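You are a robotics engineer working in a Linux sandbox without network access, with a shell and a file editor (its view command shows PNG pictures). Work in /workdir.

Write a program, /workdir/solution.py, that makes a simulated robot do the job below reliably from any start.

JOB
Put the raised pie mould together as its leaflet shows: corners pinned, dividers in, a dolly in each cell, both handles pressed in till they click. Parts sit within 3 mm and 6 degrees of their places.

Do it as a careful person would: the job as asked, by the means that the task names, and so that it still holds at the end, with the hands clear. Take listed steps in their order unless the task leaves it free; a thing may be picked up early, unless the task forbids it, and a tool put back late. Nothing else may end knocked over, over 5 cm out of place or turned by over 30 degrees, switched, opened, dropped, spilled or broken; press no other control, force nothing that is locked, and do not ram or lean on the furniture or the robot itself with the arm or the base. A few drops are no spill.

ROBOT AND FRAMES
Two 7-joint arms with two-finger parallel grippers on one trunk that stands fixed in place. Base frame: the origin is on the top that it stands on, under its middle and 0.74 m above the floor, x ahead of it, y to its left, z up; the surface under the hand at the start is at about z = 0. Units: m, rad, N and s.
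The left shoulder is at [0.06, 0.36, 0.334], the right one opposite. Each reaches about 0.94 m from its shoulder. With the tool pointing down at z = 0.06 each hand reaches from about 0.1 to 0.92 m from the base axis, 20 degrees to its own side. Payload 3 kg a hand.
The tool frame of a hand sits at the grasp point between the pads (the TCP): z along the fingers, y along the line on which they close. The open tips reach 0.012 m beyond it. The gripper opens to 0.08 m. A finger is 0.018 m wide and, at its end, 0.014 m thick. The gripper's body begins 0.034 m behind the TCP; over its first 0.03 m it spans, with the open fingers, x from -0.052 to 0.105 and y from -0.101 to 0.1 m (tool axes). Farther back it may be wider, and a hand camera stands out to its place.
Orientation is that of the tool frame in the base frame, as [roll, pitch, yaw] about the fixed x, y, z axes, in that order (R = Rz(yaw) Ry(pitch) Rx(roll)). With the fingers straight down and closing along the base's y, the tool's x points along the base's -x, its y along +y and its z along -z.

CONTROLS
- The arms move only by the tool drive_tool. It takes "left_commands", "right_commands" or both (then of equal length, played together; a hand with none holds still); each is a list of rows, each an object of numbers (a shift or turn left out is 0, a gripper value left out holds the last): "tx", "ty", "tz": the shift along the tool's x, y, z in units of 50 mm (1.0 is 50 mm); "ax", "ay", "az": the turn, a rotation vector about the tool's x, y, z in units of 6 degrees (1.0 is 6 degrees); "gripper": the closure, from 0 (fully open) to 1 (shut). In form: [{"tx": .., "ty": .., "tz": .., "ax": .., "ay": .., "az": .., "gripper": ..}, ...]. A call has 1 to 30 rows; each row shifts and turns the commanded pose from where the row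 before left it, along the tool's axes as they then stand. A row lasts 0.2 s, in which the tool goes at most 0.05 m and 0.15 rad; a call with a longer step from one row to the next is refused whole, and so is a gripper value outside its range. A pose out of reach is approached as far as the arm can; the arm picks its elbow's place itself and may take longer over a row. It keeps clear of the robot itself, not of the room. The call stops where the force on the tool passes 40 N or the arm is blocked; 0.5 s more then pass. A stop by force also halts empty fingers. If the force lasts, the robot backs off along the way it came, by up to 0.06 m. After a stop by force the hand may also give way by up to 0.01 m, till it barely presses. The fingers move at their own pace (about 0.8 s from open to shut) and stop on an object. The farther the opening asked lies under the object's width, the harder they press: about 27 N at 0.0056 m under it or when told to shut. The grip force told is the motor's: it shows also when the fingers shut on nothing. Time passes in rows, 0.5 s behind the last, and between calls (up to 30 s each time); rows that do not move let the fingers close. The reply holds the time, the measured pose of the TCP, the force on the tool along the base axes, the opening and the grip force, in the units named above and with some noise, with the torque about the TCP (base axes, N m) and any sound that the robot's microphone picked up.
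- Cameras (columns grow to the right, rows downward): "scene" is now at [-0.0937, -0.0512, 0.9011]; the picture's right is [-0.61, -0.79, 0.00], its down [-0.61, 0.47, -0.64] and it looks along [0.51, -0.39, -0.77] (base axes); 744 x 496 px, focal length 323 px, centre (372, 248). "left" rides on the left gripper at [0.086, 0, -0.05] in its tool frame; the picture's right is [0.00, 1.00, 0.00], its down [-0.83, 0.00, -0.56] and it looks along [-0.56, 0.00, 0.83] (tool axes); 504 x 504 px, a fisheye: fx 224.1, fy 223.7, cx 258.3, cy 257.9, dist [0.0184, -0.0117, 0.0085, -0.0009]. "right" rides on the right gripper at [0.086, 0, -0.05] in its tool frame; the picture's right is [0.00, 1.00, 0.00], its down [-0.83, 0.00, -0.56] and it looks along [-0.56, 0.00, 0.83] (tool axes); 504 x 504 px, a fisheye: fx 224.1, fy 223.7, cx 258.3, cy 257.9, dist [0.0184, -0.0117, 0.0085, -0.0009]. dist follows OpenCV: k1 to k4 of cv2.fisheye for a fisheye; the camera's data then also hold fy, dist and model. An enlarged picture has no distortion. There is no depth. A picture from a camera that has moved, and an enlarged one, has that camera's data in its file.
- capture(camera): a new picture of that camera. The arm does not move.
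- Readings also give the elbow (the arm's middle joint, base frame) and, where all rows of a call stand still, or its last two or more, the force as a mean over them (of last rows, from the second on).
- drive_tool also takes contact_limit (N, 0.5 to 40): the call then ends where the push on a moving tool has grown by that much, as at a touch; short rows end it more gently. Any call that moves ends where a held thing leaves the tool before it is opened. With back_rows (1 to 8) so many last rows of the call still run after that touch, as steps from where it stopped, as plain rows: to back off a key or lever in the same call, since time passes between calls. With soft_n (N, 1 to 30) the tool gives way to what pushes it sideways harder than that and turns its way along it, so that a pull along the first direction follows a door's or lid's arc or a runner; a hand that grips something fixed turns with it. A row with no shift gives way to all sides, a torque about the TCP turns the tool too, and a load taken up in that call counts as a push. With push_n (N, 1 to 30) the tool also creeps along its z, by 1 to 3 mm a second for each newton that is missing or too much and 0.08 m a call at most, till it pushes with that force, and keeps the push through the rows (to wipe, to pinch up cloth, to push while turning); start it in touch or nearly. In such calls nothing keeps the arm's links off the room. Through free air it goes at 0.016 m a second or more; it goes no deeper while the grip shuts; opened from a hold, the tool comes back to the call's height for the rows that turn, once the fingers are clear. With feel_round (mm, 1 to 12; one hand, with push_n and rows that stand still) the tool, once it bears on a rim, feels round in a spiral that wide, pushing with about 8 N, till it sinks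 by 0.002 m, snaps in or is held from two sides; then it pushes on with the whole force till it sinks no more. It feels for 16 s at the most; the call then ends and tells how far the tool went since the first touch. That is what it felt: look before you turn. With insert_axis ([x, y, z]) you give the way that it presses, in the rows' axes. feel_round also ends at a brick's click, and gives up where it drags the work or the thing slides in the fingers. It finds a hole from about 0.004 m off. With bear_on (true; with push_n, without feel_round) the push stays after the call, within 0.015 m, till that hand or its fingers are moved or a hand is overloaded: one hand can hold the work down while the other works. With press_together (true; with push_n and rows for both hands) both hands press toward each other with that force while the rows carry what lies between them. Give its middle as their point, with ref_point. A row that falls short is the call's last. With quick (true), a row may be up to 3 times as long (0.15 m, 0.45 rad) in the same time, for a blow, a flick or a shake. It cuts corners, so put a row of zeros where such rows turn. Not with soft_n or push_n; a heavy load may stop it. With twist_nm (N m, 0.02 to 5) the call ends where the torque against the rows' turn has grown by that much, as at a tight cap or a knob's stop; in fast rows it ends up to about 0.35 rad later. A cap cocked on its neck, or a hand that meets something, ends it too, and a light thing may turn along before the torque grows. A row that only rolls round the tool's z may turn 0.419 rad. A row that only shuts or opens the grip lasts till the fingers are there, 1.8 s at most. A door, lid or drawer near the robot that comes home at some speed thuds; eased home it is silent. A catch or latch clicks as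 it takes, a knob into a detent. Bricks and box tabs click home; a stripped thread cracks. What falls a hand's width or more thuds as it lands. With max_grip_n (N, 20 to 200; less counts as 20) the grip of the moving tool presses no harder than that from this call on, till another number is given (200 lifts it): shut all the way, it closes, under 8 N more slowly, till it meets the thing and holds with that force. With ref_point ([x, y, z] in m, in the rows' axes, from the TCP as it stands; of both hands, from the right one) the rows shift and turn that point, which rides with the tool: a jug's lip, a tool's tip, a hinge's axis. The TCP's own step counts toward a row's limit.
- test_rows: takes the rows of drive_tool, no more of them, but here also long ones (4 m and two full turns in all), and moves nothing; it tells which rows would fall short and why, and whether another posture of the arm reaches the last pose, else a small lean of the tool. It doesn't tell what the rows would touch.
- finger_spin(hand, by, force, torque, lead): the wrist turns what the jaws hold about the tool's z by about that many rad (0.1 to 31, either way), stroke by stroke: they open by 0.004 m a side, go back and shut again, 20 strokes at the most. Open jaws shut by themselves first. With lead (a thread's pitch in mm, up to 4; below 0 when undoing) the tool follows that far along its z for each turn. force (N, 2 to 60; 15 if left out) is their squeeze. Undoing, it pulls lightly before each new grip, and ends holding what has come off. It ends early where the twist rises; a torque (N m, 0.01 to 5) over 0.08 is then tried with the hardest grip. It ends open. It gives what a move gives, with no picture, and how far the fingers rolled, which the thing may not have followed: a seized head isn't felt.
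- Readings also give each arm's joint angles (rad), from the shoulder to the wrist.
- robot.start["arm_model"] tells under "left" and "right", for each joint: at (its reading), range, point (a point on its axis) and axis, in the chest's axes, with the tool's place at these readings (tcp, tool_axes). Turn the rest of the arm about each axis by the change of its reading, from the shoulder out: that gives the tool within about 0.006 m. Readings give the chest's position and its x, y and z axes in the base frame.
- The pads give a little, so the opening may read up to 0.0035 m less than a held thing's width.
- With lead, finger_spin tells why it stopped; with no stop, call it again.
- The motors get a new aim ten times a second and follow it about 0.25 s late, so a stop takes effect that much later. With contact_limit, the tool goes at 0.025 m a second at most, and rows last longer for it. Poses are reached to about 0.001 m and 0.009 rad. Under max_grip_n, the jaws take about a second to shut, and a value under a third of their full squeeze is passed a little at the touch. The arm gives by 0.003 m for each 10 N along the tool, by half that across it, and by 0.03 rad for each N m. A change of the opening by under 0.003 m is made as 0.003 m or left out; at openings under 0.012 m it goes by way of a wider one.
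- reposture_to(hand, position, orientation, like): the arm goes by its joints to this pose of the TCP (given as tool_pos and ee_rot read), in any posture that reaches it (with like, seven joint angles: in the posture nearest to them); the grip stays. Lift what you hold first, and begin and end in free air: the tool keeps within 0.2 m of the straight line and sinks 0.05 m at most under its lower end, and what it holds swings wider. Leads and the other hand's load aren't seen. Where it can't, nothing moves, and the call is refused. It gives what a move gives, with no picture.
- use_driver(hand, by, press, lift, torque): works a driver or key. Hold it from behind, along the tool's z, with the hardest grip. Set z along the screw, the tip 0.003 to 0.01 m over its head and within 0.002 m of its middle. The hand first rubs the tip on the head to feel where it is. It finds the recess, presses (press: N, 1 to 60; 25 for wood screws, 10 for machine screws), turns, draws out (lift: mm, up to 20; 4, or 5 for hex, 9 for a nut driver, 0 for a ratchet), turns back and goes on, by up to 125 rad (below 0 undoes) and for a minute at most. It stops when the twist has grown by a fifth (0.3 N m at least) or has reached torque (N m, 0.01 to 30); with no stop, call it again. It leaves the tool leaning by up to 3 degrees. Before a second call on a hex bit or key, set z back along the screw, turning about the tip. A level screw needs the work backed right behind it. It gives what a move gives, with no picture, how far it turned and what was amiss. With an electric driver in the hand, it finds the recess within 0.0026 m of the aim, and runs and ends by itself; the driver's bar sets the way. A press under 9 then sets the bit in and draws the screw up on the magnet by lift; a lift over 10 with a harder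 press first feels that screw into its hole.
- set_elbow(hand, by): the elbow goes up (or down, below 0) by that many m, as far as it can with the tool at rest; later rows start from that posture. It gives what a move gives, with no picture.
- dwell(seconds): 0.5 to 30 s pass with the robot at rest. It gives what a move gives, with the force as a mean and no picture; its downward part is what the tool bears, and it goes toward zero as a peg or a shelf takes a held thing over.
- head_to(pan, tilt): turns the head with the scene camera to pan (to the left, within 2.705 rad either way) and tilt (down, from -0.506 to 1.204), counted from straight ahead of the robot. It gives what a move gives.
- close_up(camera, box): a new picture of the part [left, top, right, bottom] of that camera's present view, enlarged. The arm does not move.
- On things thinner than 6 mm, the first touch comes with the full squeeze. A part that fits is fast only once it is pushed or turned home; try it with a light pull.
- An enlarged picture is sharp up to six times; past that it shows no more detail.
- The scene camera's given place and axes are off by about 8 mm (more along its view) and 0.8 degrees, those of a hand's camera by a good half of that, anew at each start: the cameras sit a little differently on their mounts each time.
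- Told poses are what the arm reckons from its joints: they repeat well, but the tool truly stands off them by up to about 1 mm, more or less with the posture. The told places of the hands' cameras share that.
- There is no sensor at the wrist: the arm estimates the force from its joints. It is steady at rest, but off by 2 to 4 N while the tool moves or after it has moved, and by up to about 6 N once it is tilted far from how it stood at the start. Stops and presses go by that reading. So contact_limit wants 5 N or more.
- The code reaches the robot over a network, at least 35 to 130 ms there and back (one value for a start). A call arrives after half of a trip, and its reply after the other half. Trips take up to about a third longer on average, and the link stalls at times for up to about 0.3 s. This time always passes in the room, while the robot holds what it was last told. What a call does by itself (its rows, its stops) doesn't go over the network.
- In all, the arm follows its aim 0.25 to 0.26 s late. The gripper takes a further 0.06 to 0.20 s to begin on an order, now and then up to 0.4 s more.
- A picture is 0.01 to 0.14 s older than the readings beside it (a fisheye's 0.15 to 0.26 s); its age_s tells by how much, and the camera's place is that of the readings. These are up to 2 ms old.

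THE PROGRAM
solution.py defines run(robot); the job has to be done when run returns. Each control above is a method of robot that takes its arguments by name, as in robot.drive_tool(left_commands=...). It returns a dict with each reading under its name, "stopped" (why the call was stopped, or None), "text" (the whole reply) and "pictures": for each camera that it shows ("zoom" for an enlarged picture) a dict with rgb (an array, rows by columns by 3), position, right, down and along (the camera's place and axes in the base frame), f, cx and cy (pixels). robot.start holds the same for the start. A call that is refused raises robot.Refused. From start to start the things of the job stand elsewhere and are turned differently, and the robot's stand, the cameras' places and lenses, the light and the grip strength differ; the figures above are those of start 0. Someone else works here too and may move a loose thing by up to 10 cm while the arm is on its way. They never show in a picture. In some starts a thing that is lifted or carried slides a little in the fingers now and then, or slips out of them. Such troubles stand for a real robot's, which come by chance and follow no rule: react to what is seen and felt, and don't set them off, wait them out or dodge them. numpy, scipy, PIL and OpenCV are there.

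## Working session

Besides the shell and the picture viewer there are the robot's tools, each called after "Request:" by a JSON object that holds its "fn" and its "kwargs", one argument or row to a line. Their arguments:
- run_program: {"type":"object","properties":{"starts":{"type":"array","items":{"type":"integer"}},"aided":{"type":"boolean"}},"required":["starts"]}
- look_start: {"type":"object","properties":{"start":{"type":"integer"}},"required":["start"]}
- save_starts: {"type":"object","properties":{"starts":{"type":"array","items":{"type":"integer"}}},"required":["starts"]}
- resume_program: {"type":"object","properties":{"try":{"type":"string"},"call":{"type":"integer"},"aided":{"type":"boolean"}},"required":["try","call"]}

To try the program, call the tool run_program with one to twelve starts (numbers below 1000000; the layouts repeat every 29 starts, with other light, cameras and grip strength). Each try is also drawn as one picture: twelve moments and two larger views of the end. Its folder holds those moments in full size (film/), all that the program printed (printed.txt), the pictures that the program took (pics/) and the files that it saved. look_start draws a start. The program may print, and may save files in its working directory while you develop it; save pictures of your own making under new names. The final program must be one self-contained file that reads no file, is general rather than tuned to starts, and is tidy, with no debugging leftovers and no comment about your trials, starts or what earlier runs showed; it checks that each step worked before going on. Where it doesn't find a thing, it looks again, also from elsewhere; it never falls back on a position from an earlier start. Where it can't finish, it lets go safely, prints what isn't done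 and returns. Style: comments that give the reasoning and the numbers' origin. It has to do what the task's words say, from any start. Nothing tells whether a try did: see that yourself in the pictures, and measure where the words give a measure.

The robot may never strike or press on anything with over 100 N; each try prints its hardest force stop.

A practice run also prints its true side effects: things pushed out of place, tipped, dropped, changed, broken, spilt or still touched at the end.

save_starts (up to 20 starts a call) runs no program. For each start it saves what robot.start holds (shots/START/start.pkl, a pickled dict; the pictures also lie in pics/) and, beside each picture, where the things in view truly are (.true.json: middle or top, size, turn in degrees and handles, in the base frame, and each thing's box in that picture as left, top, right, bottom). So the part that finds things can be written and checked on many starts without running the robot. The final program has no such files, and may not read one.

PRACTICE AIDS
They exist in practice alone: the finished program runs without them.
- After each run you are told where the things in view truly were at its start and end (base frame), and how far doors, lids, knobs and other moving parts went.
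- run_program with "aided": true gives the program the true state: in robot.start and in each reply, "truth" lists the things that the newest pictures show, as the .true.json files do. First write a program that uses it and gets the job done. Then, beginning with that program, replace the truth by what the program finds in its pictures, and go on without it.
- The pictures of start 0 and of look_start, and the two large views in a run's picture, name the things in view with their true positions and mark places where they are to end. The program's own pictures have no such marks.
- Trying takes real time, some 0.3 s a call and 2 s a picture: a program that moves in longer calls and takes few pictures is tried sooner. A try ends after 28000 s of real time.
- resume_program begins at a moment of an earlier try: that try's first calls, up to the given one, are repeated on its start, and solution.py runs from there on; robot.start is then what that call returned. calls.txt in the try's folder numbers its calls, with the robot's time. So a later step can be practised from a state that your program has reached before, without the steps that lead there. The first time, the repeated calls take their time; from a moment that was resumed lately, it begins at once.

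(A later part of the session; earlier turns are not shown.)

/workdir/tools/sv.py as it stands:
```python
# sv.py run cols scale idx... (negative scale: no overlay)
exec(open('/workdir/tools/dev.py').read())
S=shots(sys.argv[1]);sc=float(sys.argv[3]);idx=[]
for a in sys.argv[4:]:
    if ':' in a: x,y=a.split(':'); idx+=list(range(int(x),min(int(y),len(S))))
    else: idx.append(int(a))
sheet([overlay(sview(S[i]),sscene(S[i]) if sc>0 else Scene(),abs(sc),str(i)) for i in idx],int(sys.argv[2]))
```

```bash
cd /workdir && cat src/f_arm.py src/g_plan.py
```

```text
# ------------------------------------------------------------------- arm's geometry
# The right arm of robot.start["arm_model"], as Denavit-Hartenberg rows (a, d, sin alpha).

FOOT = flat(0.06, -0.36, 0.001)
ROWS = ((0, 0.333, 0), (0, 0, -1), (0, 0.316, 1), (0.0825, 0, 1),
        (-0.0825, 0.384, -1), (0, 0, 1), (0.088, 0, 1))
TOOL = flat(z=0.207)
SIGN, ZERO = np.array([1, 1, 1, -1, 1, -1, 1]), np.array([0, 0, 0, 0, 0, PI, PI])
LOW = np.array([-2.862, -1.727, -2.862, 0.105, -2.862, -0.575, -3.647])
HIGH = np.array([2.862, 1.727, 2.862, 3.036, 2.862, 3.124, 2.076])
JOINT_ROOM = 0.03
REST = np.array([0, -0.5, 0, 1.85, 0, 1.8, 0])  # hand 0.6 m up, above the other arm's work

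# Its outline as chains of balls: (joint frame, radius, from, to, how many), in mm.
LIMBS = ((0, 75, (-80, 35, 30), (-80, -35, 30), 2), (0, 76, (0, 0, 20), (0, 0, 50), 2),
         (0, 64, (0, 0, 90), (0, 0, 120), 2),
         (1, 60, (0, 0, -180), (0, 0, -150), 2), (1, 60, (0, 0, -120), (0, -80, 0), 5),
         (2, 60, (0, 0, -40), (0, 0, 40), 3), (2, 60, (0, 0, 80), (0, -120, 0), 5),
         (2, 60, (0, -170, 0), (0, -170, 0), 1), (3, 60, (0, 0, -90), (82, 55, 0), 4),
         (4, 60, (0, 0, 0), (0, 0, 0), 1), (4, 60, (0, 0, 55), (-82, 80, 0), 4),
         (5, 58, (0, 0, -260), (0, 35, -180), 3), (5, 42, (0, 75, -140), (0, 90, -50), 4),
         (5, 55, (0, 75, 0), (0, 10, 0), 3), (6, 52, (44, 0, 0), (44, 0, 0), 1),
         (7, 50, (0, 0, -20), (0, 0, 85), 4))
BALL_FRAME = np.concatenate([[frame] * n for frame, _, _, _, n in LIMBS])
BALL_RADIUS = np.concatenate([[radius] * n for _, radius, _, _, n in LIMBS]) * MM
BALL_MIDDLE = np.concatenate([np.linspace(a, b, n) for _, _, a, b, n in LIMBS]) * MM


def link(i, angle):
    a, d, sin_alpha = ROWS[i]
    c, s = np.cos(angle), np.sin(angle)
    T = np.tile(flat(z=d), np.shape(angle) + (1, 1))
    T[..., 0, 0], T[..., 0, 1], T[..., 1, 0], T[..., 1, 1] = c, -s, s, c
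    return pose((a, 0, 0), (sin_alpha * PI / 2, 0, 0)) @ T


def joint_room(q):
    return np.minimum(q - LOW, HIGH - q).min(-1)


class Linkage:
    """Kinematics of one arm; the left one is the mirror image of the right."""

    def __init__(self, name):
        self.name = name
        self.side = np.array([1, 1 if name == "right" else -1, 1])
        self.mirror = np.outer([*self.side, 1], [*self.side, 1])

    def chain(self, q):
        """Frames of the foot, the seven joints and the tool, for one posture or many."""
        angle = np.asarray(q) * SIGN + ZERO
        frames = [np.tile(FOOT, angle.shape[:-1] + (1, 1))]
        for i in range(7):
            frames.append(frames[-1] @ link(i, angle[..., i]))
        return np.stack(frames + [frames[-1] @ TOOL], -3) * self.mirror

    def balls(self, frames):
        at = frames[..., BALL_FRAME, :, :]
        return (at[..., :3, :3] @ (BALL_MIDDLE * self.side)[..., None])[..., 0] + at[..., :3, 3]

    def postures(self, T, count=130):
        """Postures that put the tool at T: closed form for each of many angles of joint 7."""
        T = T * self.mirror
        t7 = np.tile(np.linspace(LOW[6], HIGH[6], count) + PI, 4)
        wrist_over, shoulder = np.repeat([0, 0, 1, 1], count), np.repeat([1, -1, 1, -1], count)
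        R6 = T[:3, :3] @ link(6, t7)[:, :3, :3].swapaxes(1, 2)
        wrist = (T @ inv(TOOL))[:3, 3] - ROWS[6][0] * R6[:, :, 0]
        v = np.einsum("nij,ni->nj", R6, raised(FOOT, ROWS[0][1])[:3, 3] - wrist)
        upper, crank, fore = ROWS[2][1], ROWS[3][0], ROWS[4][1]
        l1, l2 = np.hypot(upper, crank), np.hypot(fore, crank)
        with np.errstate(invalid="ignore"):  # out of reach gives NaN, which fails the last test
            t4 = np.arccos((l1 ** 2 + l2 ** 2 - norm(v) ** 2) / (2 * l1 * l2))
            t4 -= PI + np.arctan2(crank, upper) + np.arctan2(crank, fore)
            a = crank - crank * np.cos(t4) - upper * np.sin(t4)
            b = crank * np.sin(t4) - upper * np.cos(t4) - fore
            t5 = np.arcsin(v[:, 2] / a)
            t5 = np.where(wrist_over, PI - t5, t5)
            t6 = np.arctan2(b, a * np.cos(t5)) - np.arctan2(v[:, 1], v[:, 0])
            R3 = R6 @ (link(3, t4) @ link(4, t5) @ link(5, t6))[:, :3, :3].swapaxes(1, 2)
            t2 = shoulder * np.arccos(np.clip(R3[:, 2, 2], -1, 1))
            t1 = np.arctan2(shoulder * R3[:, 1, 2], shoulder * R3[:, 0, 2])
            t3 = np.arctan2(shoulder * R3[:, 2, 1], -shoulder * R3[:, 2, 0])
            q = (np.stack([t1, t2, t3, t4, t5, t6, t7], 1) - ZERO) * SIGN
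            q = wrap(q - (LOW + HIGH) / 2) + (LOW + HIGH) / 2
            return q[joint_room(q) > JOINT_ROOM]

    def follow(self, q, T):
        """Postures after a short straight move to T by least joint motion, as drive_tool goes."""
        for _ in range(3):
            F = self.chain(q) * self.mirror
            axes, tool, goal = F[:, 1:8, :3, 2] * SIGN[:, None], F[:, 8], T * self.mirror
            J = np.concatenate([np.cross(axes, tool[:, None, :3, 3] - F[:, 1:8, :3, 3]), axes], 2)
            turn = np.cross(tool[:, :3, :3], goal[None, :3, :3], axis=1).sum(2) / 2
            miss = np.concatenate([goal[:3, 3] - tool[:, :3, 3], turn], 1)[..., None]
            q = q + (J @ np.linalg.solve(J.swapaxes(1, 2) @ J + 1e-6 * np.eye(6), miss))[..., 0]
        return q


# ------------------------------------------------------------------------ free room

class Boxes:
    """Boxes with their middles, axes and half sizes."""

    def __init__(self, middle, axes, half):
        self.middle, self.axes, self.half = middle, axes, half

    @staticmethod
    def of(items):
        rows = [(apply(T, (low + high) / 2), T[:3, :3], (high - low) / 2)
                for shape, T in items for low, high in shape.boxes]
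        return Boxes(*map(np.array, zip(*rows)))

    def to_points(self, points):
        """Distance from each point to the nearest box."""
        local = points @ np.hstack(self.axes) - (self.middle[:, None] @ self.axes).ravel()
        beyond = np.maximum(abs(local) - self.half.ravel(), 0) ** 2
        return np.sqrt((beyond[..., 0::3] + beyond[..., 1::3] + beyond[..., 2::3]).min(-1))

    def lowest(self, poses):
        """Height of the lowest corner, for each pose of these boxes."""
        up = poses[:, 2, :3]
        reach = (abs(up @ self.axes) * self.half[:, None]).sum(2)
        return (self.middle @ up.T - reach).min(0) + poses[:, 2, 3]

    def to_boxes(self, other, poses, enough=0.04):
        """For each pose of the other boxes, a lower bound on their distance from these."""
        middle = other.middle @ poses[:, :3, :3].swapaxes(1, 2) + poses[:, None, :3, 3]
        local = middle @ np.hstack(self.axes) - (self.middle[:, None] @ self.axes).ravel()
        local = local.reshape(*middle.shape[:2], -1, 3)
        rough = norm(np.maximum(abs(local) - self.half, 0)) - norm(other.half)[:, None]
        n, i, j = np.nonzero(rough < enough)
        R = self.axes[j].swapaxes(1, 2) @ poses[n, :3, :3] @ other.axes[i]
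        d, mine, theirs = local[n, i, j], self.half[j], other.half[i]
        gap_a = abs(d) - mine - (abs(R) @ theirs[..., None])[..., 0]
        gap_b = abs(d[:, None] @ R)[:, 0] - theirs - (mine[:, None] @ abs(R))[:, 0]
        out = np.full(len(poses), enough)
        np.minimum.at(out, n, np.maximum(norm(np.maximum(gap_a, 0)), norm(np.maximum(gap_b, 0))))
        return out


def hand_shapes(gap):
    fingers = [(FINGER, flat(yaw=k * PI) @ flat(y=gap / 2)) for k in (0, 1)]
    return fingers + [(PALM, np.eye(4)), (CAMERA, np.eye(4))]


class Room:
    """How much free room an arm has among the things, with an opening and perhaps a load."""

    def __init__(self, scene, arm, gap, without=None, load=None):
        self.arm = arm
        fixed, sheet, wedge = Shape(), Shape(), Shape()
        fixed.block((-2000, 2000), (-2000, scene.side / MM - 15), (0, 2000))  # side wall
        fixed.block((scene.back / MM, 2000), (-2000, 2000), (0, 2000))        # back wall
        fixed.block((-110, 80), (-28, 28), (0, 102))                          # camera mast
        fixed.block((-120, 0), (-18, 18), (0, 1000))
        fixed.block((100, 700), (scene.left / MM, 900), (0, 50))              # the other kit
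        sheet.block((-210, 210), (0, 327), (-60, 2))
        wedge.block((-210, 210), (95, 190), (0, 133))
        resting = arm.other.chain(arm.other.q)
        self.other = arm.other.balls(resting)
        large = [(fixed, np.eye(4))] + [(shape, resting[8] @ T) for shape, T in hand_shapes(0.08)]
        small = [(TABLE, np.eye(4))]
        for thing in scene.things:
            if thing.shape is LEAFLET:
                large += [(wedge, thing.pose), (sheet, thing.pose @ pose(turn=(LEAFLET_SLOPE, 0, 0)))]
            elif without is None or without not in (thing, thing.holder):
                small.append((thing.shape, thing.pose))
        self.large, self.small = Boxes.of(large), Boxes.of(small)
        self.hand = Boxes.of(hand_shapes(gap) + ([load] if load else []))
        self.palm = Boxes.of([(PALM, np.eye(4))])

    def for_hand(self, tools):
        """Room round the hand; less is counted near the large things, which are known roughly."""
        return np.minimum(self.large.to_boxes(self.hand, tools, 0.044) - 0.004,
                          self.small.to_boxes(self.hand, tools))

    def for_arm(self, frames):
        """Room between the arm and the things, the other arm, itself and its own hand."""
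        balls, r = self.arm.balls(frames), BALL_RADIUS
        trunk, moving = BALL_FRAME <= 2, BALL_FRAME > 0
        wrist, before_wrist = slice(-12, None), slice(0, -9)
        room = (self.large.to_points(balls[:, moving]) - r[moving]).min(1)
        n, k = np.nonzero((balls[..., 2] - r < 0.15) & ~trunk)
        np.minimum.at(room, n, self.small.to_points(balls[n, k]) - r[k])
        itself = norm(balls[:, wrist, None] - balls[:, None, trunk]) - r[trunk] - r[wrist, None]
        other = cdist(balls[:, ~trunk].reshape(-1, 3), self.other) - r
        other = other.min(1).reshape(len(balls), -1) - r[~trunk]
        both = np.concatenate([balls[:, before_wrist], self.other + 0 * balls], 1)
        both = (both - frames[:, 8, None, :3, 3]) @ frames[:, 8, :3, :3]
        # The drive stops by itself where the palm comes within 35 mm of the robot.
        hand = np.minimum(self.hand.to_points(both), self.palm.to_points(both) - 0.026)
        hand = hand - np.r_[r[before_wrist], r]
        return np.min([room, itself.min((1, 2)), other.min(1), hand.min(1)], 0)

# -------------------------------------------------------------------------- planning

ARM_ROOM = 0.014   # the balls stand for the arm to within about 6 mm
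HAND_ROOM = 0.002  # straight above a measured part the hand keeps its line to 1 mm
LIFT = 0.13        # takes a part well over the tallest thing, a dolly in its cell (103 mm)

# Leans of the hand, best first.  A slight one shows the camera a part's lower end, a strong
# one reaches nearer to the arm's foot or keeps the hand off a wall.
LEANS = (0.2, 0.1, 0.0, 0.3, -0.1, 0.45, -0.2, 0.6, -0.35, 0.8, -0.5, 1.0, -0.7, 1.15, 1.3)


def strain(room, q):
    """How unwelcome postures are: near a joint's end or near anything; inf if too near."""
    free, joints = room.for_arm(room.arm.chain(q)), joint_room(q)
    cost = (np.maximum(0.06 - free, 0) / 0.03) ** 2 + (np.maximum(0.3 - joints, 0) / 0.2) ** 2
    return np.where((free > ARM_ROOM) & (joints > JOINT_ROOM), cost, np.inf)


def backed(T, by):
    """A tool pose drawn back: straight up, or as steeply as slanting pads allow."""
    up, closing = np.eye(3)[2], T[:3, 1]
    return pose(by * unit(up - closing * closing[2] * (abs(closing[2]) > 0.4))) @ T


def descents(room, T, least):
    """Postures, at least `least` above T, from which the tool goes straight down to it."""
    found = [np.zeros((0, 8))]
    free = room.for_hand(np.array([backed(T, z) for z in np.linspace(0, LIFT, 16)])).min()
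    q = room.arm.postures(T) if free > HAND_ROOM else []
    cost = np.zeros(len(q))
    for z in np.linspace(0, LIFT, 5):
        if not len(q):
            break
        before, q = q, room.arm.follow(q, backed(T, z))
        # Near a singular posture the elbow swings far, or flips, in a short move of the tool.
        swing = abs(q - before).max(1) / 0.4
        flip = 0.45 / np.hypot(np.sin(q[:, 1]), np.cos(q[:, 2]))
        cost = np.maximum(cost, strain(room, q) + swing ** 4 + flip ** 4)
        q, cost = q[cost < 9], cost[cost < 9]
        if z >= least:
            found.append(np.c_[q, cost + 10 * (LIFT - z) + (0.002 / free) ** 2])
    found = np.vstack(found)
    return found[:, :7], found[:, 7]


@functools.cache
def grips(kind):
    """(cost, tool on the part, width between the pads) of every grip, the handiest first."""
    part, body = Boxes.of([(kind.shape, np.eye(4))]), Boxes.of(hand_shapes(0)[2:])
    found = []
    for (rank, lean), hold in itertools.product(enumerate(LEANS), kind.holds):
        corner = 10.3 * np.cos(lean) + 8.9 * abs(np.sin(lean))  # of a fingertip, below the TCP
        hand = (pose((hold.shift * MM, 0, 0), (hold.slant, 0, 0))
                @ in_mm(0, 0, corner - (4 if hold.slant else 0)) @ hand_down(0, lean))
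        for yaw in np.arange(0, 360, 22.5 if hold.heading is None else 180) + (hold.heading or 0):
            grip = in_mm(0, 0, hold.floor, yaw) @ hand
            if part.to_boxes(body, grip[None])[0] > 0.004:
                cost = 0.15 * (rank + hold.floor - kind.holds[0].floor)
                cost += hold.cost + 0.1 * abs(hold.shift) + 3 * abs(hold.slant)
                found.append((cost, grip, hold.width * MM))
    return sorted(found, key=lambda row: row[0])


TAKE_PLAY, PUT_PLAY = 0.010, 0.007  # opening beyond the part's width


def early(kind, grip):
    """How far above its place a part is let go because the fingers are in its way."""
    tips = Boxes.of(hand_shapes(0)[:2]).lowest(grip[None])[0]
    return max(kind.sunk + 0.0025 - tips, 0)


class Way:
    """One end of a transfer: descents of the hand round a part, worked out once each."""

    def __init__(self, scene, arm, part, play, least):
        self.rooms = {hold.width * MM: Room(scene, arm, hold.width * MM + play, without=part)
                      for hold in part.kind.holds}
        self.least, self.known = least, {}

    def __call__(self, T, width):
        key = width, *T.round(4).ravel()
            self.known[key] = descents(self.rooms[width], T, self.least)


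def way_to_take(scene, arm, part):
    return Way(scene, arm, part, TAKE_PLAY, 0.05)


def way_to_put(scene, arm, part):
    return Way(scene, arm, part, PUT_PLAY, part.kind.gates[0] + 0.02)


# grip: the tool on the part.  place: the part on its new holder (None: the table).
# over_part and over_place: postures straight above the two.
Plan = collections.namedtuple("Plan", "cost part grip width holder place over_part over_place")


def plan_transfer(scene, arm, part, holder, places):
    """The best grip and postures to take a part to one of some places, or None."""
    kind, best = part.kind, None
    taking, putting = way_to_take(scene, arm, part), way_to_put(scene, arm, part)
    held = part.holder is arm
    turns = np.linspace(0, 2 * PI, kind.turns or 16, endpoint=False)
    places = [place @ flat(yaw=turn) for place in places for turn in turns]
    for extra, grip, width in [(0, inv(part.local), part.width)] if held else grips(kind):
        if best and best.cost < extra + 0.6:
            continue
        take, take_cost = (arm.q[None], np.zeros(1)) if held else taking(part.pose @ grip, width)
        above = early(kind, grip)
        for place in places if len(take) else ():
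            put, put_cost = putting(raised(pose_of(holder) @ place @ grip, above), width)
            if len(put):
                travel = abs(take - arm.q).max(1)[:, None] + 2 * abs(take[:, None] - put).max(2)
                cost = take_cost[:, None] + 1.5 * put_cost + 0.15 * travel + extra
                i, j = np.unravel_index(cost.argmin(), cost.shape)
                if not best or cost[i, j] < best.cost:
                    best = Plan(cost[i, j], part, grip, width, holder, place, take[i], put[j])
    return best


def floor_room(scene, thing, poses):
    """Free table round a thing if it stood at each of the poses."""
    ends = Shape()
    ends.block((-2000, 2000), (-2000, scene.side / MM), (0, 50))
    ends.block((-2000, 2000), (scene.left / MM, 2000), (0, 50))
    ends.block((-2000, 0), (-2000, 2000), (0, 50))
    ends.block((0, 132), (-425, -295), (0, 50))  # the arm's foot
    others = [(other.shape, other.pose) for other in scene.things
              if other is not thing and not other.holder]
    body = Boxes.of([(thing.shape, np.eye(4))])
    return Boxes.of(others + [(ends, np.eye(4))]).to_boxes(body, np.array(poses))


def free_spots(scene, part):
    """(holder, pose on it) where a part can be set down for a while."""
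    spots = [(holder, T) for holder, slots in ((scene.rack, IN_RACK), (scene.block, IN_BLOCK))
             for kind, T in slots if kind is part.kind
             and all(apart(rider.local, T) > 0.01 for rider in scene.riders(holder))]
    if part.kind in (DOLLY, HANDLE):  # these stand on the bare table, best well off the foot
        ring = [on_table(FOOT) @ flat(yaw=yaw) @ flat(reach) for reach in (0.35, 0.3, 0.4, 0.25)
                for yaw in sorted(np.arange(-1.5, 1.5, 0.15), key=abs)]
        spots += [(None, T) for T, free in zip(ring, floor_room(scene, part, ring)) if free > 0.03]
    return spots[:12]


def plan_relay(scene, arm, part, places):
    """A transfer to a free spot from which another grip takes the part on to its place."""
    for holder, T in free_spots(scene, part):
        later, twin = scene.imagine()
        twin[part].put(pose_of(holder) @ T, None)
        if plan_transfer(later, arm, twin[part], later.base, places):
            plan = plan_transfer(scene, arm, part, holder, [T])
            if plan:
                return plan
    return None


def excess_strain(scene, arm, part, slots, place):
    """0 if a part goes from one of the slots to a place with ease, up to 30 if not at all."""
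    taking, putting, least = way_to_take(scene, arm, part), way_to_put(scene, arm, part), 30
    for extra, grip, width in grips(part.kind):
        if least <= max(extra - 3.5, 0):
            break
        cost = putting(place @ grip, width)[1].min(initial=99) + max(extra, 1.5) - 4
        if cost < least:
            direct = any(len(taking(slot @ grip, width)[1]) for slot in slots)
            least = min(least, cost + (0 if direct else 8 if part.kind is HANDLE else 20))
    return max(least, 0)


def hardship(scene, arm, T, enough=np.inf):
    """How hard the outer places still to be filled are to reach if the base stands at T."""
    later, total = scene.imagine()[0], 0
    later.base.put(T, None)
    for kind in ORDER:
        slots = [part.pose for part in later.loose(kind)]
        for part, place in zip(later.loose(kind), later.open_places(kind)):
            if kind in (SHORT, LONG, HANDLE) and total < enough:
                total += excess_strain(later, arm, part, slots, T @ place)
            part.put(T @ place, later.base)
    return total


def tow_path(start, change):
    return [start @ flat(*change * share) for share in np.linspace(0, 1, 7)[1:]]


def plan_tow(scene, arm, part):
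    """A grip on a part in the base to drag the base by, if that makes the rest easier."""
    base, best = scene.base, None
    steps = np.arange(-0.15, 0.151, 0.015)
    # A part at the base's end can only pull it lengthwise; a long wall is near its middle.
    sideways, turns = (steps, np.arange(-0.45, 0.46, 0.15)) if part.kind is LONG else ([0], [0])
    changes = np.array(list(itertools.product(steps, sideways, [0], turns)))
    ends = np.array([base.pose @ flat(*change) for change in changes])
    price = 4 + 40 * norm(changes[:, :2]) + 10 * abs(changes[:, 3])
    # A quick guess at the hardship, to pick the few moves that are worth working out.
    spots = (ends[:, None] @ np.array(HANDLE.places + LONG.places))[..., :2, 3]
    crowding = (np.maximum(0.215 - norm(spots - FOOT[:2, 3]), 0)
                + np.maximum(scene.side + 0.15 - spots[..., 1], 0)).sum(1)
    needed = min(floor_room(scene, base, [base.pose])[0], 0.008) - 0.001
    free = np.flatnonzero(floor_room(scene, base, ends) > needed)
    least = hardship(scene, arm, base.pose)
    for i in sorted(free, key=lambda i: price[i] + 300 * crowding[i])[:25]:
        path = tow_path(base.pose, changes[i])
        if price[i] < least and floor_room(scene, base, path).min() > needed:
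            cost = price[i] + hardship(scene, arm, ends[i], least - price[i])
            plan = cost < least and plan_drag(scene, arm, part, path)
            if plan:
                least, best = cost, plan
    note('tow', least, best and (inv(base.pose) @ best.place)[:2, 3], best and yaw_of(inv(base.pose) @ best.place))
    return best


def plan_drag(scene, arm, part, path):
    """The handiest grip on a part in the base with which the arm can follow the base's path."""
    taking, best = way_to_take(scene, arm, part), None
    for extra, grip, width in grips(part.kind):
        over, cost = taking(part.pose @ grip, width)
        room = Room(scene, arm, width + TAKE_PLAY, without=scene.base)
        tools = [T @ part.local @ grip for T in [scene.base.pose] + path]
        tools.append(backed(tools[-1], 0.05))
        if len(over) and room.for_hand(np.array(tools)).min() > 0.008:
            q = over
            for T in tools:
                q = arm.follow(q, T)
                cost = np.maximum(cost, strain(room, q))
            cost = cost + extra + 0.3 * abs(over - arm.q).max(1)
            if cost.min() < (best.cost if best else np.inf):
                best = Plan(cost.min(), part, grip, width, None, path[-1], over[cost.argmin()], None)
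    return best


def plan_next(scene, arm, kind):
    """The next transfer of a part of that kind: to its place, or else to a spot on the way."""
    parts = sorted(scene.loose(kind), key=lambda part: -part.pose[1, 3])  # by the wall last
    parts, places = scene.riders(arm) or parts, scene.open_places(kind)
    plans = itertools.chain(
        (plan_transfer(scene, arm, part, scene.base, [T]) for T in places for part in parts),
        (plan_relay(scene, arm, part, places) for part in parts))
    return next(filter(None, plans), None)


class Route:
    """Finds postures between which the arm can go by its joints without touching anything."""

    # Room for the arm, room for the hand, height of the hand's or the load's lowest corner.
    NEEDS = np.array([0.025, 0.02, 0.125])

    def __init__(self, room, start, goal):
        self.room, self.ends = room, np.array([start, goal])
        self.at_ends = self.margins(self.ends) - [0.002, 0.001, 0.004]

    def margins(self, q):
        frames = self.room.arm.chain(q)
        return np.c_[self.room.for_arm(frames), self.room.for_hand(frames[:, 8]),
                     self.room.hand.lowest(frames[:, 8])]

    def reach(self, a, b, ease):
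        """Share of the line from a to b that is free; near a tight end less room has to do."""
        line = np.linspace(a, b, int(norm(b - a) / 0.04) + 3)
        away = np.maximum(cdist(line, self.ends) - 0.05, 0)[..., None] * [0.03, 0.03, 0.1]
        needs = np.minimum(self.NEEDS * (1 - 0.4 * ease), (self.at_ends + away * (1 - ease)).min(1))
        for first in range(0, len(line), 24):
            piece = slice(first, first + 24)
            free = (self.margins(line[piece]) > needs[piece]).all(1)
            if not free.all():
                return max(first + free.argmin() - 1, 0) / len(line)
        return 1

    def find(self):
        """Grow a tree from each end towards random postures till they meet, then cut corners."""
        trees = [[[end]] for end in self.ends]
        for attempt in range(1500):
            ease, side = min(attempt / 600, 0.85), attempt % 2
            aim = self.ends[1]
            if attempt:
                about = self.ends[0] + RNG.random() * (self.ends[1] - self.ends[0])
                scatter = RNG.normal(size=7) * RNG.uniform(0.1, min(0.3 + attempt / 60, 1.5))
                aim = np.clip(about + scatter, LOW + 0.06, HIGH - 0.06)
            for tree in trees[side], trees[1 - side]:
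                branch = tree[norm(np.array([b[-1] for b in tree]) - aim).argmin()]
                share = self.reach(branch[-1], aim, ease)
                if share == 0:
                    break
                aim = aim if share == 1 else branch[-1] + 0.8 * share * (aim - branch[-1])
                tree.append(branch + [aim])
            if share == 1:
                note('route', attempt)
                return self.shortened(trees[0][-1] + trees[1][-1][-2::-1], ease)
        raise Trouble("the arm has no free way")

    def shortened(self, path, ease):
        out, i = [], 0
        while i < len(path) - 1:
            i = next(j for j in range(len(path) - 1, i, -1)
                     if j == i + 1 or self.reach(path[i], path[j], ease) == 1)
            out.append(path[i])
        return out
```

```bash
cd /workdir && cat src/h_robot.py; cat tools/devhooks.py; cat tools/lg.sh
```

```text
# ----------------------------------------------------------------------- arm's drive

def told_camera(picture):
    T = pose(picture["position"])
    u, _, v = np.linalg.svd(np.stack([picture[k] for k in ("right", "down", "along")], 1))
    T[:3, :3] = u @ v
    return T


class Arm(Linkage):
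    """One arm with its gripper and its camera."""

    def __init__(self, robot, name):
        super().__init__(name)
        self.robot, self.clicks = robot, 0
        self.read(robot.start)
        self.aim = self.tool  # rows count from the pose last commanded, not from the one reached
        self.lens = View(robot.start["pictures"][name], None)
        self.told_mount = inv(self.tool) @ told_camera(self.lens.data)
        self.mount, self.calibrated = self.told_mount, False

    @property
    def pose(self):
        """Lets the hand be the holder of a thing."""
        return self.tool

    def read(self, reply):
        position, angles, self.q, self.gap, self.force = (
            np.array(reply[f"{self.name}_{key}"], float)
            for key in ("tool_pos", "ee_rot", "joint angles", "finger_gap", "wrist_force"))
        self.tool = pose(position, Rotation.from_euler("xyz", angles).as_rotvec())
        self.clicks += bool(re.search("heard:.*(snap|click)", reply["text"]))
        note('HEARD', re.search("heard:.*", reply["text"])[0], reply['time']) if 'heard:' in reply['text'] else 0
        _state['time'] = reply['time']  #dev

    def call(self, control, aim, **arguments):
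        """Make one move; True unless something stopped it."""
        reply = control(**arguments)
        self.read(reply)
        self.aim = self.tool if reply["stopped"] else aim
        note('STOP', reply['stopped'][:150], self.force, self.gap) if reply['stopped'] and 'as was asked' not in reply['stopped'] else 0
        return not reply["stopped"]

    def drive(self, rows, aim, **options):
        return self.call(self.robot.drive_tool, aim, **{f"{self.name}_commands": rows}, **options)

    def line(self, *poses, step=0.02, **options):
        """Go straight from pose to pose, by at most step metres a row; True unless stopped."""
        rows = []
        for before, T in zip((self.aim, *poses), poses):
            change = inv(before) @ T
            shift, turn = change[:3, 3], turn_of(change)
            count = min(int(max(norm(shift) / step, norm(turn) / 0.1)) + 1, 30 // len(poses))
            for i in range(count):
                row = np.r_[shift @ pose(turn=turn * i / count)[:3, :3] / 0.05, turn / np.radians(6)]
                rows.append(dict(zip(("tx", "ty", "tz", "ax", "ay", "az"), (row / count).tolist())))
        return self.drive(rows, poses[-1], **options)

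    def open_to(self, gap):
        self.drive([{"gripper": float(np.clip(1 - gap / 0.08, 0, 1))}], self.aim)

    def go(self, q, splits=3):
        """Go to a posture by the joints; a move that swings too wide for one call is halved."""
        T = self.chain(q)[8]
        angles = Rotation.from_matrix(T[:3, :3]).as_euler("xyz")
        try:
            free = self.call(self.robot.reposture_to, T, hand=self.name, position=T[:3, 3].tolist(),
                             orientation=angles.tolist(), like=q.tolist())
        except self.robot.Refused as refusal:
            note('refused', str(refusal)[:30], self.q, q)
            if splits:
                self.go((self.q + q) / 2, splits - 1)
                return self.go(q, splits - 1)
            free = self.line(T)  # so short a piece is as good as straight
        if not free:
            raise Trouble("the arm was stopped on its way")
        note('off posture', self.q - q) if abs(self.q - q).max() > .12 else 0

    def look(self, at=None):
        """A picture of the hand camera: all of it, or enlarged round the given points."""
        if at is None:
            picture = self.robot.capture(camera=self.name)["pictures"][self.name]
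        else:
            uv = self.lens.pixels(apply(inv(self.tool @ self.mount), at))
            # The palm fills the picture from row 430 down.
            low, high = np.clip(uv.min(0) - 15, 40, 350), np.clip(uv.max(0) + 15, 120, (464, 425))
            if max(high - low) > 330:  # an enlargement that wide is coarser than the fisheye
                return self.look()
            reply = self.robot.close_up(camera=self.name, box=np.r_[low, high].round().tolist())
            picture = reply["pictures"]["zoom"]
        hand = [(shape, inv(self.mount) @ T) for shape, T in hand_shapes(self.gap)[:3]]
        view = View(picture, told_camera(picture) @ inv(self.told_mount) @ self.mount, hand)
        keep(self, view)
        return view

    def calibrate(self):
        """Find where the camera truly sits from its pictures of the hand; True if that worked."""
        views = []
        for gap in (0.08, 0.04):
            self.open_to(gap)
            views.append((self.look(), draw_hand_edges(self.gap)))
        fingers = apply(self.tool, np.array([(0, -0.03, 0.02), (0, 0.03, -0.03)]))
        views.append((self.look(fingers), views[-1][1]))
        mount = self.told_mount
        for spread in ((5, 5, 8, 8, 8, 8), (1, 1, 2, 8, 8, 8)):  # the task's figures, in mm and mrad
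            fit = Fit([(view, edges, lambda x: inv(mount @ moved(x)), []) for view, edges in views],
                      np.array(spread) * 0.001)
            mount = mount @ moved(fit.x)
            note('calibrate', (fit.x * 1000).round(1), fit.support)
        if fit.support > SURE:
            self.mount, self.calibrated = mount, True
        return self.calibrated
import pickle,time,traceback
np.set_printoptions(precision=3,suppress=True,linewidth=250)
_log=[];_shots=[];_state={}
def note(*a):
    with open('log.txt','a') as f: print('[%d]'%len(_shots),*a,file=f)
def keep(arm,view):
    sc=_state.get('scene')
    _shots.append(dict(data={k:v for k,v in view.data.items() if k!='rgb'},png=cv2.imencode('.png',view.rgb)[1],camera=view.camera,mount=arm.mount,told_mount=arm.told_mount,gap=arm.gap,q=arm.q,tool=arm.tool,
        things=[(t.name,t.pose,t.holder.name if t.holder else None) for t in sc.things] if sc else [],room=(sc.side,getattr(sc,'back',None),getattr(sc,'left',None)) if sc else None))
def hook(*a): pass
def save(): pickle.dump(_shots,open('shots.pkl','wb'))
if 'run' in globals():
    _run=run
    def run(robot):
        t=time.process_time()
        try: _run(robot)
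        except Exception: print(traceback.format_exc()[-700:])
        note('cpu',time.process_time()-t);save()
#!/bin/bash
# lg.sh RUN from to
f=$(ls -d /workdir/runs/*$1 | tail -1)/log.txt
grep -v "score\|route\|leaflet" $f | awk -v a=$2 -v b=$3 '{n=substr($1,2)+0} n>=a&&n<=b' | sed 's/  */ /g' | cut -c1-${4:-150}
```

```bash
cd /workdir && f=$(ls -d runs/*018_start100)/log.txt; grep -n "MOVE" $f | sed 's/  */ /g' | cut -c1-110 | head -30; n=$(grep -m1 "MOVE handle" $f | sed 's/\[\([0-9]*\)\].*/\1/'); tools/lg.sh 018_start100 $n $((n+9))
```

```text
98:[7] MOVE short wall base [0.09 0. ] cost 1.5 lean 0.45 [ 0.7 -0.3 0.3 2.8 -0.2 1.1 -0.5] [ 0.2 -0.3 -0.4 2.
123:[13] MOVE short wall base [-0.09 0. ] cost 9.0 lean 0.45 [-0.5 -0.8 1. 2.9 0.7 1.4 -0.3] [-1.5 -1.5 1.4 3.
147:[19] MOVE long wall base [ 0. -0.032] cost 1.5 lean 0.45 [-0. -0.2 0.7 2.6 -0.3 0.9 -0.8] [-0.6 -0.3 0.1 2
180:[28] MOVE long wall base [0. 0.032] cost 3.0 lean 0.45 [ 0.2 -0.4 0.6 2.8 -0.2 1. -0.8] [ 0.2 -0.4 -0.5 2.
298:[49] MOVE pin base [ 0.09 -0.032] cost 1.2 lean 0.20 [ 0.8 0.9 -1.8 2.5 0.9 1.3 -0.2] [ 1.1 1.1 -1.8 2.5 1
322:[54] MOVE pin base [0.09 0.032] cost 0.9 lean 0.20 [ 0.7 1.3 -1.8 2.4 1.4 1.7 0.8] [ 1.3 1.4 -1.9 2.6 1.3 
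345:[59] MOVE pin base [-0.09 -0.032] cost 3.1 lean 0.80 [-0.7 -0.1 -0.6 2.5 0.9 1.1 0.8] [-0.9 -0.3 -0.1 2.7 
368:[64] MOVE pin base [-0.09 0.032] cost 2.9 lean 0.80 [-1.1 0.3 0.4 2. -0.5 1.6 -0.3] [-0.4 -0.3 -0.2 2.7 -0
391:[69] MOVE divider base [0.029 0. ] cost 2.1 lean 0.60 [ 1. -0.3 0.2 2.8 -0.2 1.3 -0.4] [-0.3 -0.3 -0.4 2.7
417:[75] MOVE divider base [-0.029 0. ] cost 6.5 lean 0.80 [-0. -0.9 1.5 3. 0.5 1.2 -1. ] [-1.3 -0.3 0.4 2.7 0
442:[81] MOVE dolly base [0.059 0. ] cost 2.1 lean 0.60 [-0.9 -0.3 -0.1 2.7 -0.3 1.3 -0.3] [-0.5 -0. 0.1 2.4 -
466:[87] MOVE dolly base [0. 0.] cost 1.6 lean 0.20 [-1.7 -0.2 0.3 2.6 -0. 0.9 -0.2] [-1.6 -1. 1.2 2.8 0.8 1.3
490:[93] MOVE dolly base [-0.059 0. ] cost 3.1 lean 0.45 [-0.6 0.2 -0.2 2.2 -0.7 0.5 -1.8] [-1.6 -0.9 1.1 2.8 
514:[99] MOVE handle base [0.12 0. ] cost 3.2 lean 0.30 [-1.2 -0.2 0.4 2.6 0. 1. -0.2] [-1. 0. 0.6 2.4 -0.1 1.
636:[123] MOVE handle base [0.12 0. ] cost 1.0 lean 0.30 [-0.4 -0.2 -0.1 2.2 -0.2 1.4 -0.4] [-0.4 0. -0. 2.5 -
750:[145] MOVE handle base [0.12 0. ] cost 0.7 lean 0.27 [-0.4 -0.2 -0.1 2.2 -0.2 1.4 -0.4] [-0.4 -0. 0. 2.5 -
864:[167] MOVE handle base [0.12 0. ] cost 0.8 lean 0.27 [-0.4 -0.2 -0.1 2.2 -0.2 1.4 -0.4] [-0.4 -0. 0. 2.5 -
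979:[189] MOVE handle base [0.12 0. ] cost 0.8 lean 0.27 [-0.4 -0.2 -0.1 2.2 -0.2 1.4 -0.5] [-0.4 -0. 0. 2.5 -
[99] fit dolly [ 0.2 -0.3 0.3 -0.2 2.6 -9.8] sup 0.55 n 484
[99] MOVE handle base [0.12 0. ] cost 3.2 lean 0.30 [-1.2 -0.2 0.4 2.6 0. 1. -0.2] [-1. 0. 0.6 2.4 -0.1 1. -0.2] t 636.8
[100] fit block [-0.3 1.5 -1.1 0.8 3.3 -0.2] sup 0.82 n 609
[101] fit handle [ 0. 1.7 -0.5 0.2 -0.5 -0.7] sup 0.63 n 211
[101] miss [ 0.2 0.2 -0.8] lag [-0.1 0.4] [ 1. 0. -5.] [-0.6 -0.7 -0.3]
[101] gap 0.0481 [-1.3 -0.3 0. ]
[101] off posture [ 0.142 -0.003 -0.144 0.001 0.006 -0. -0.005]
[102] fit handle held [-0.2 0.6 -0.6 2.3 0.8 2.4] sup 0.63 n 215
[102] fit handle held [-0.1 0.5 2.5 3.7 -5.2 1.5] sup 0.62 n 214
[102] fit handle held [ 0. 0.5 -3.8 14.3 1.8 1.1] sup 0.50 n 230
[102] fit handle held [-0.1 0.5 1.2 10.2 -8.5 1.7] sup 0.50 n 229
[102] fit handle held [-0.2 0.7 5.8 11.7 -4.2 1.4] sup 0.47 n 231
[102] fit handle held [ -0.6 0.5 -0.4 2.7 -23.3 -10.4] sup 0.65 n 230
[103] fit base [-1.2 0.1 1.4 -1.5 4.5 0.5] sup 0.60 n 2383
[104] fit handle held [-0. 0.3 0.5 0.1 -0.2 0.2] sup -0.00 n 66
[104] fit handle held [-0. 0.3 3.5 0.4 -0.3 0.1] sup 0.00 n 66
[104] fit handle held [ 0.5 -0.1 -2.7 -0.2 -0.7 -0. ] sup 0.26 n 79
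[104] fit handle held [ 0.3 0.1 -1.3 -0. -6.5 1.4] sup 0.52 n 81
[104] fit handle held [ 0.3 0.2 3.5 0.6 -6.6 1.4] sup 0.53 n 82
[104] fit handle held [-0. 0.4 0.4 5.2 -0.4 0.1] sup 0.00 n 66
[104] SLID 3 [ 0.3 0.2 3.5 0.6 -6.6 1.4]
[104] fit base alone [ 0.1 -0.1 -0.6 0. 0.4 -0.9] sup 0.91 n 303
[104] miss [ 0.1 -0.6 -0.2] lag [ 0.2 -0.4] [-1. 1. 0.] [-1.1 -0.2 -0.1]
[104] seat [ 0.123 0.407 -4.012] [-1.2 -0.3 0.3]
[105] fit handle held [-0.5 0.4 0.8 3.5 0.8 -0.1] sup 0.42 n 255
[105] fit handle held [-0.6 0.6 5.5 -2.8 -2.2 2.2] sup 0.51 n 244
[105] fit handle held [-0.5 0.6 8.2 12. 2.8 0.8] sup 0.40 n 257
[105] fit handle held [ 0.9 0. 3.5 -0.6 -3.5 -0. ] sup 0.23 n 255
[105] fit handle held [ 0.9 0. 7.3 2.2 -4.6 0.5] sup 0.22 n 254
[105] fit handle held [-0.3 0. 2.4 30.8 12.8 4.1] sup 0.52 n 241
[106] fit base [ 0.1 -0. 1.3 -1.5 3.6 0.8] sup 0.59 n 2419
[107] fit handle held [-0.4 -0.7 -1.1 -0.6 -0.6 2. ] sup 0.47 n 133
[107] fit handle held [ 0.1 0.4 0.9 1.6 4.1 -1.3] sup 0.40 n 134
[107] fit handle held [ 0.1 2.1 3.6 9.8 -0.5 0.2] sup 0.35 n 136
[107] fit handle held [-0.4 -0.5 -0.6 -2.8 4.5 -0.7] sup 0.35 n 96
[107] fit handle held [-0.2 0.1 3. 0.6 1.5 -0. ] sup 0.35 n 96
[107] fit handle held [-0.2 0.2 2.1 47.7 3.6 -3.1] sup 0.39 n 123
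[107] fit base alone [ 0.5 -0.1 -0.4 -0.7 0.2 -0.5] sup 0.77 n 355
[107] miss [-0.3 0.2 -0.5] lag [ 0.1 -0.2] [ 0. 4. -3.] [-2.7 -0.1 1. ]
[107] seat [ 0.471 -0.311 -4.178] [-1.4 0.5 0.6]
[108] fit handle held [-0.7 0.4 0.7 2.5 0.4 1.7] sup 0.44 n 257
[108] fit handle held [-0.7 0.4 5.7 2.1 -0.4 3.2] sup 0.47 n 242
[108] fit handle held [-0.6 0.5 8.5 4.7 2.6 0.4] sup 0.42 n 256
[108] fit handle held [ 0.7 -0.4 3.3 1.9 -6.6 0.7] sup 0.25 n 256
[108] fit handle held [ 1.1 0.3 6.6 2.1 -5. 0.4] sup 0.25 n 254
[108] fit handle held [-0.7 -0.1 0.6 25.9 -2.6 12.6] sup 0.44 n 255
```

```bash
cd /workdir && python3 tools/sv.py 018_start100 3 0.9 100 101 103 104 106 107
```

```text
(no output)
```

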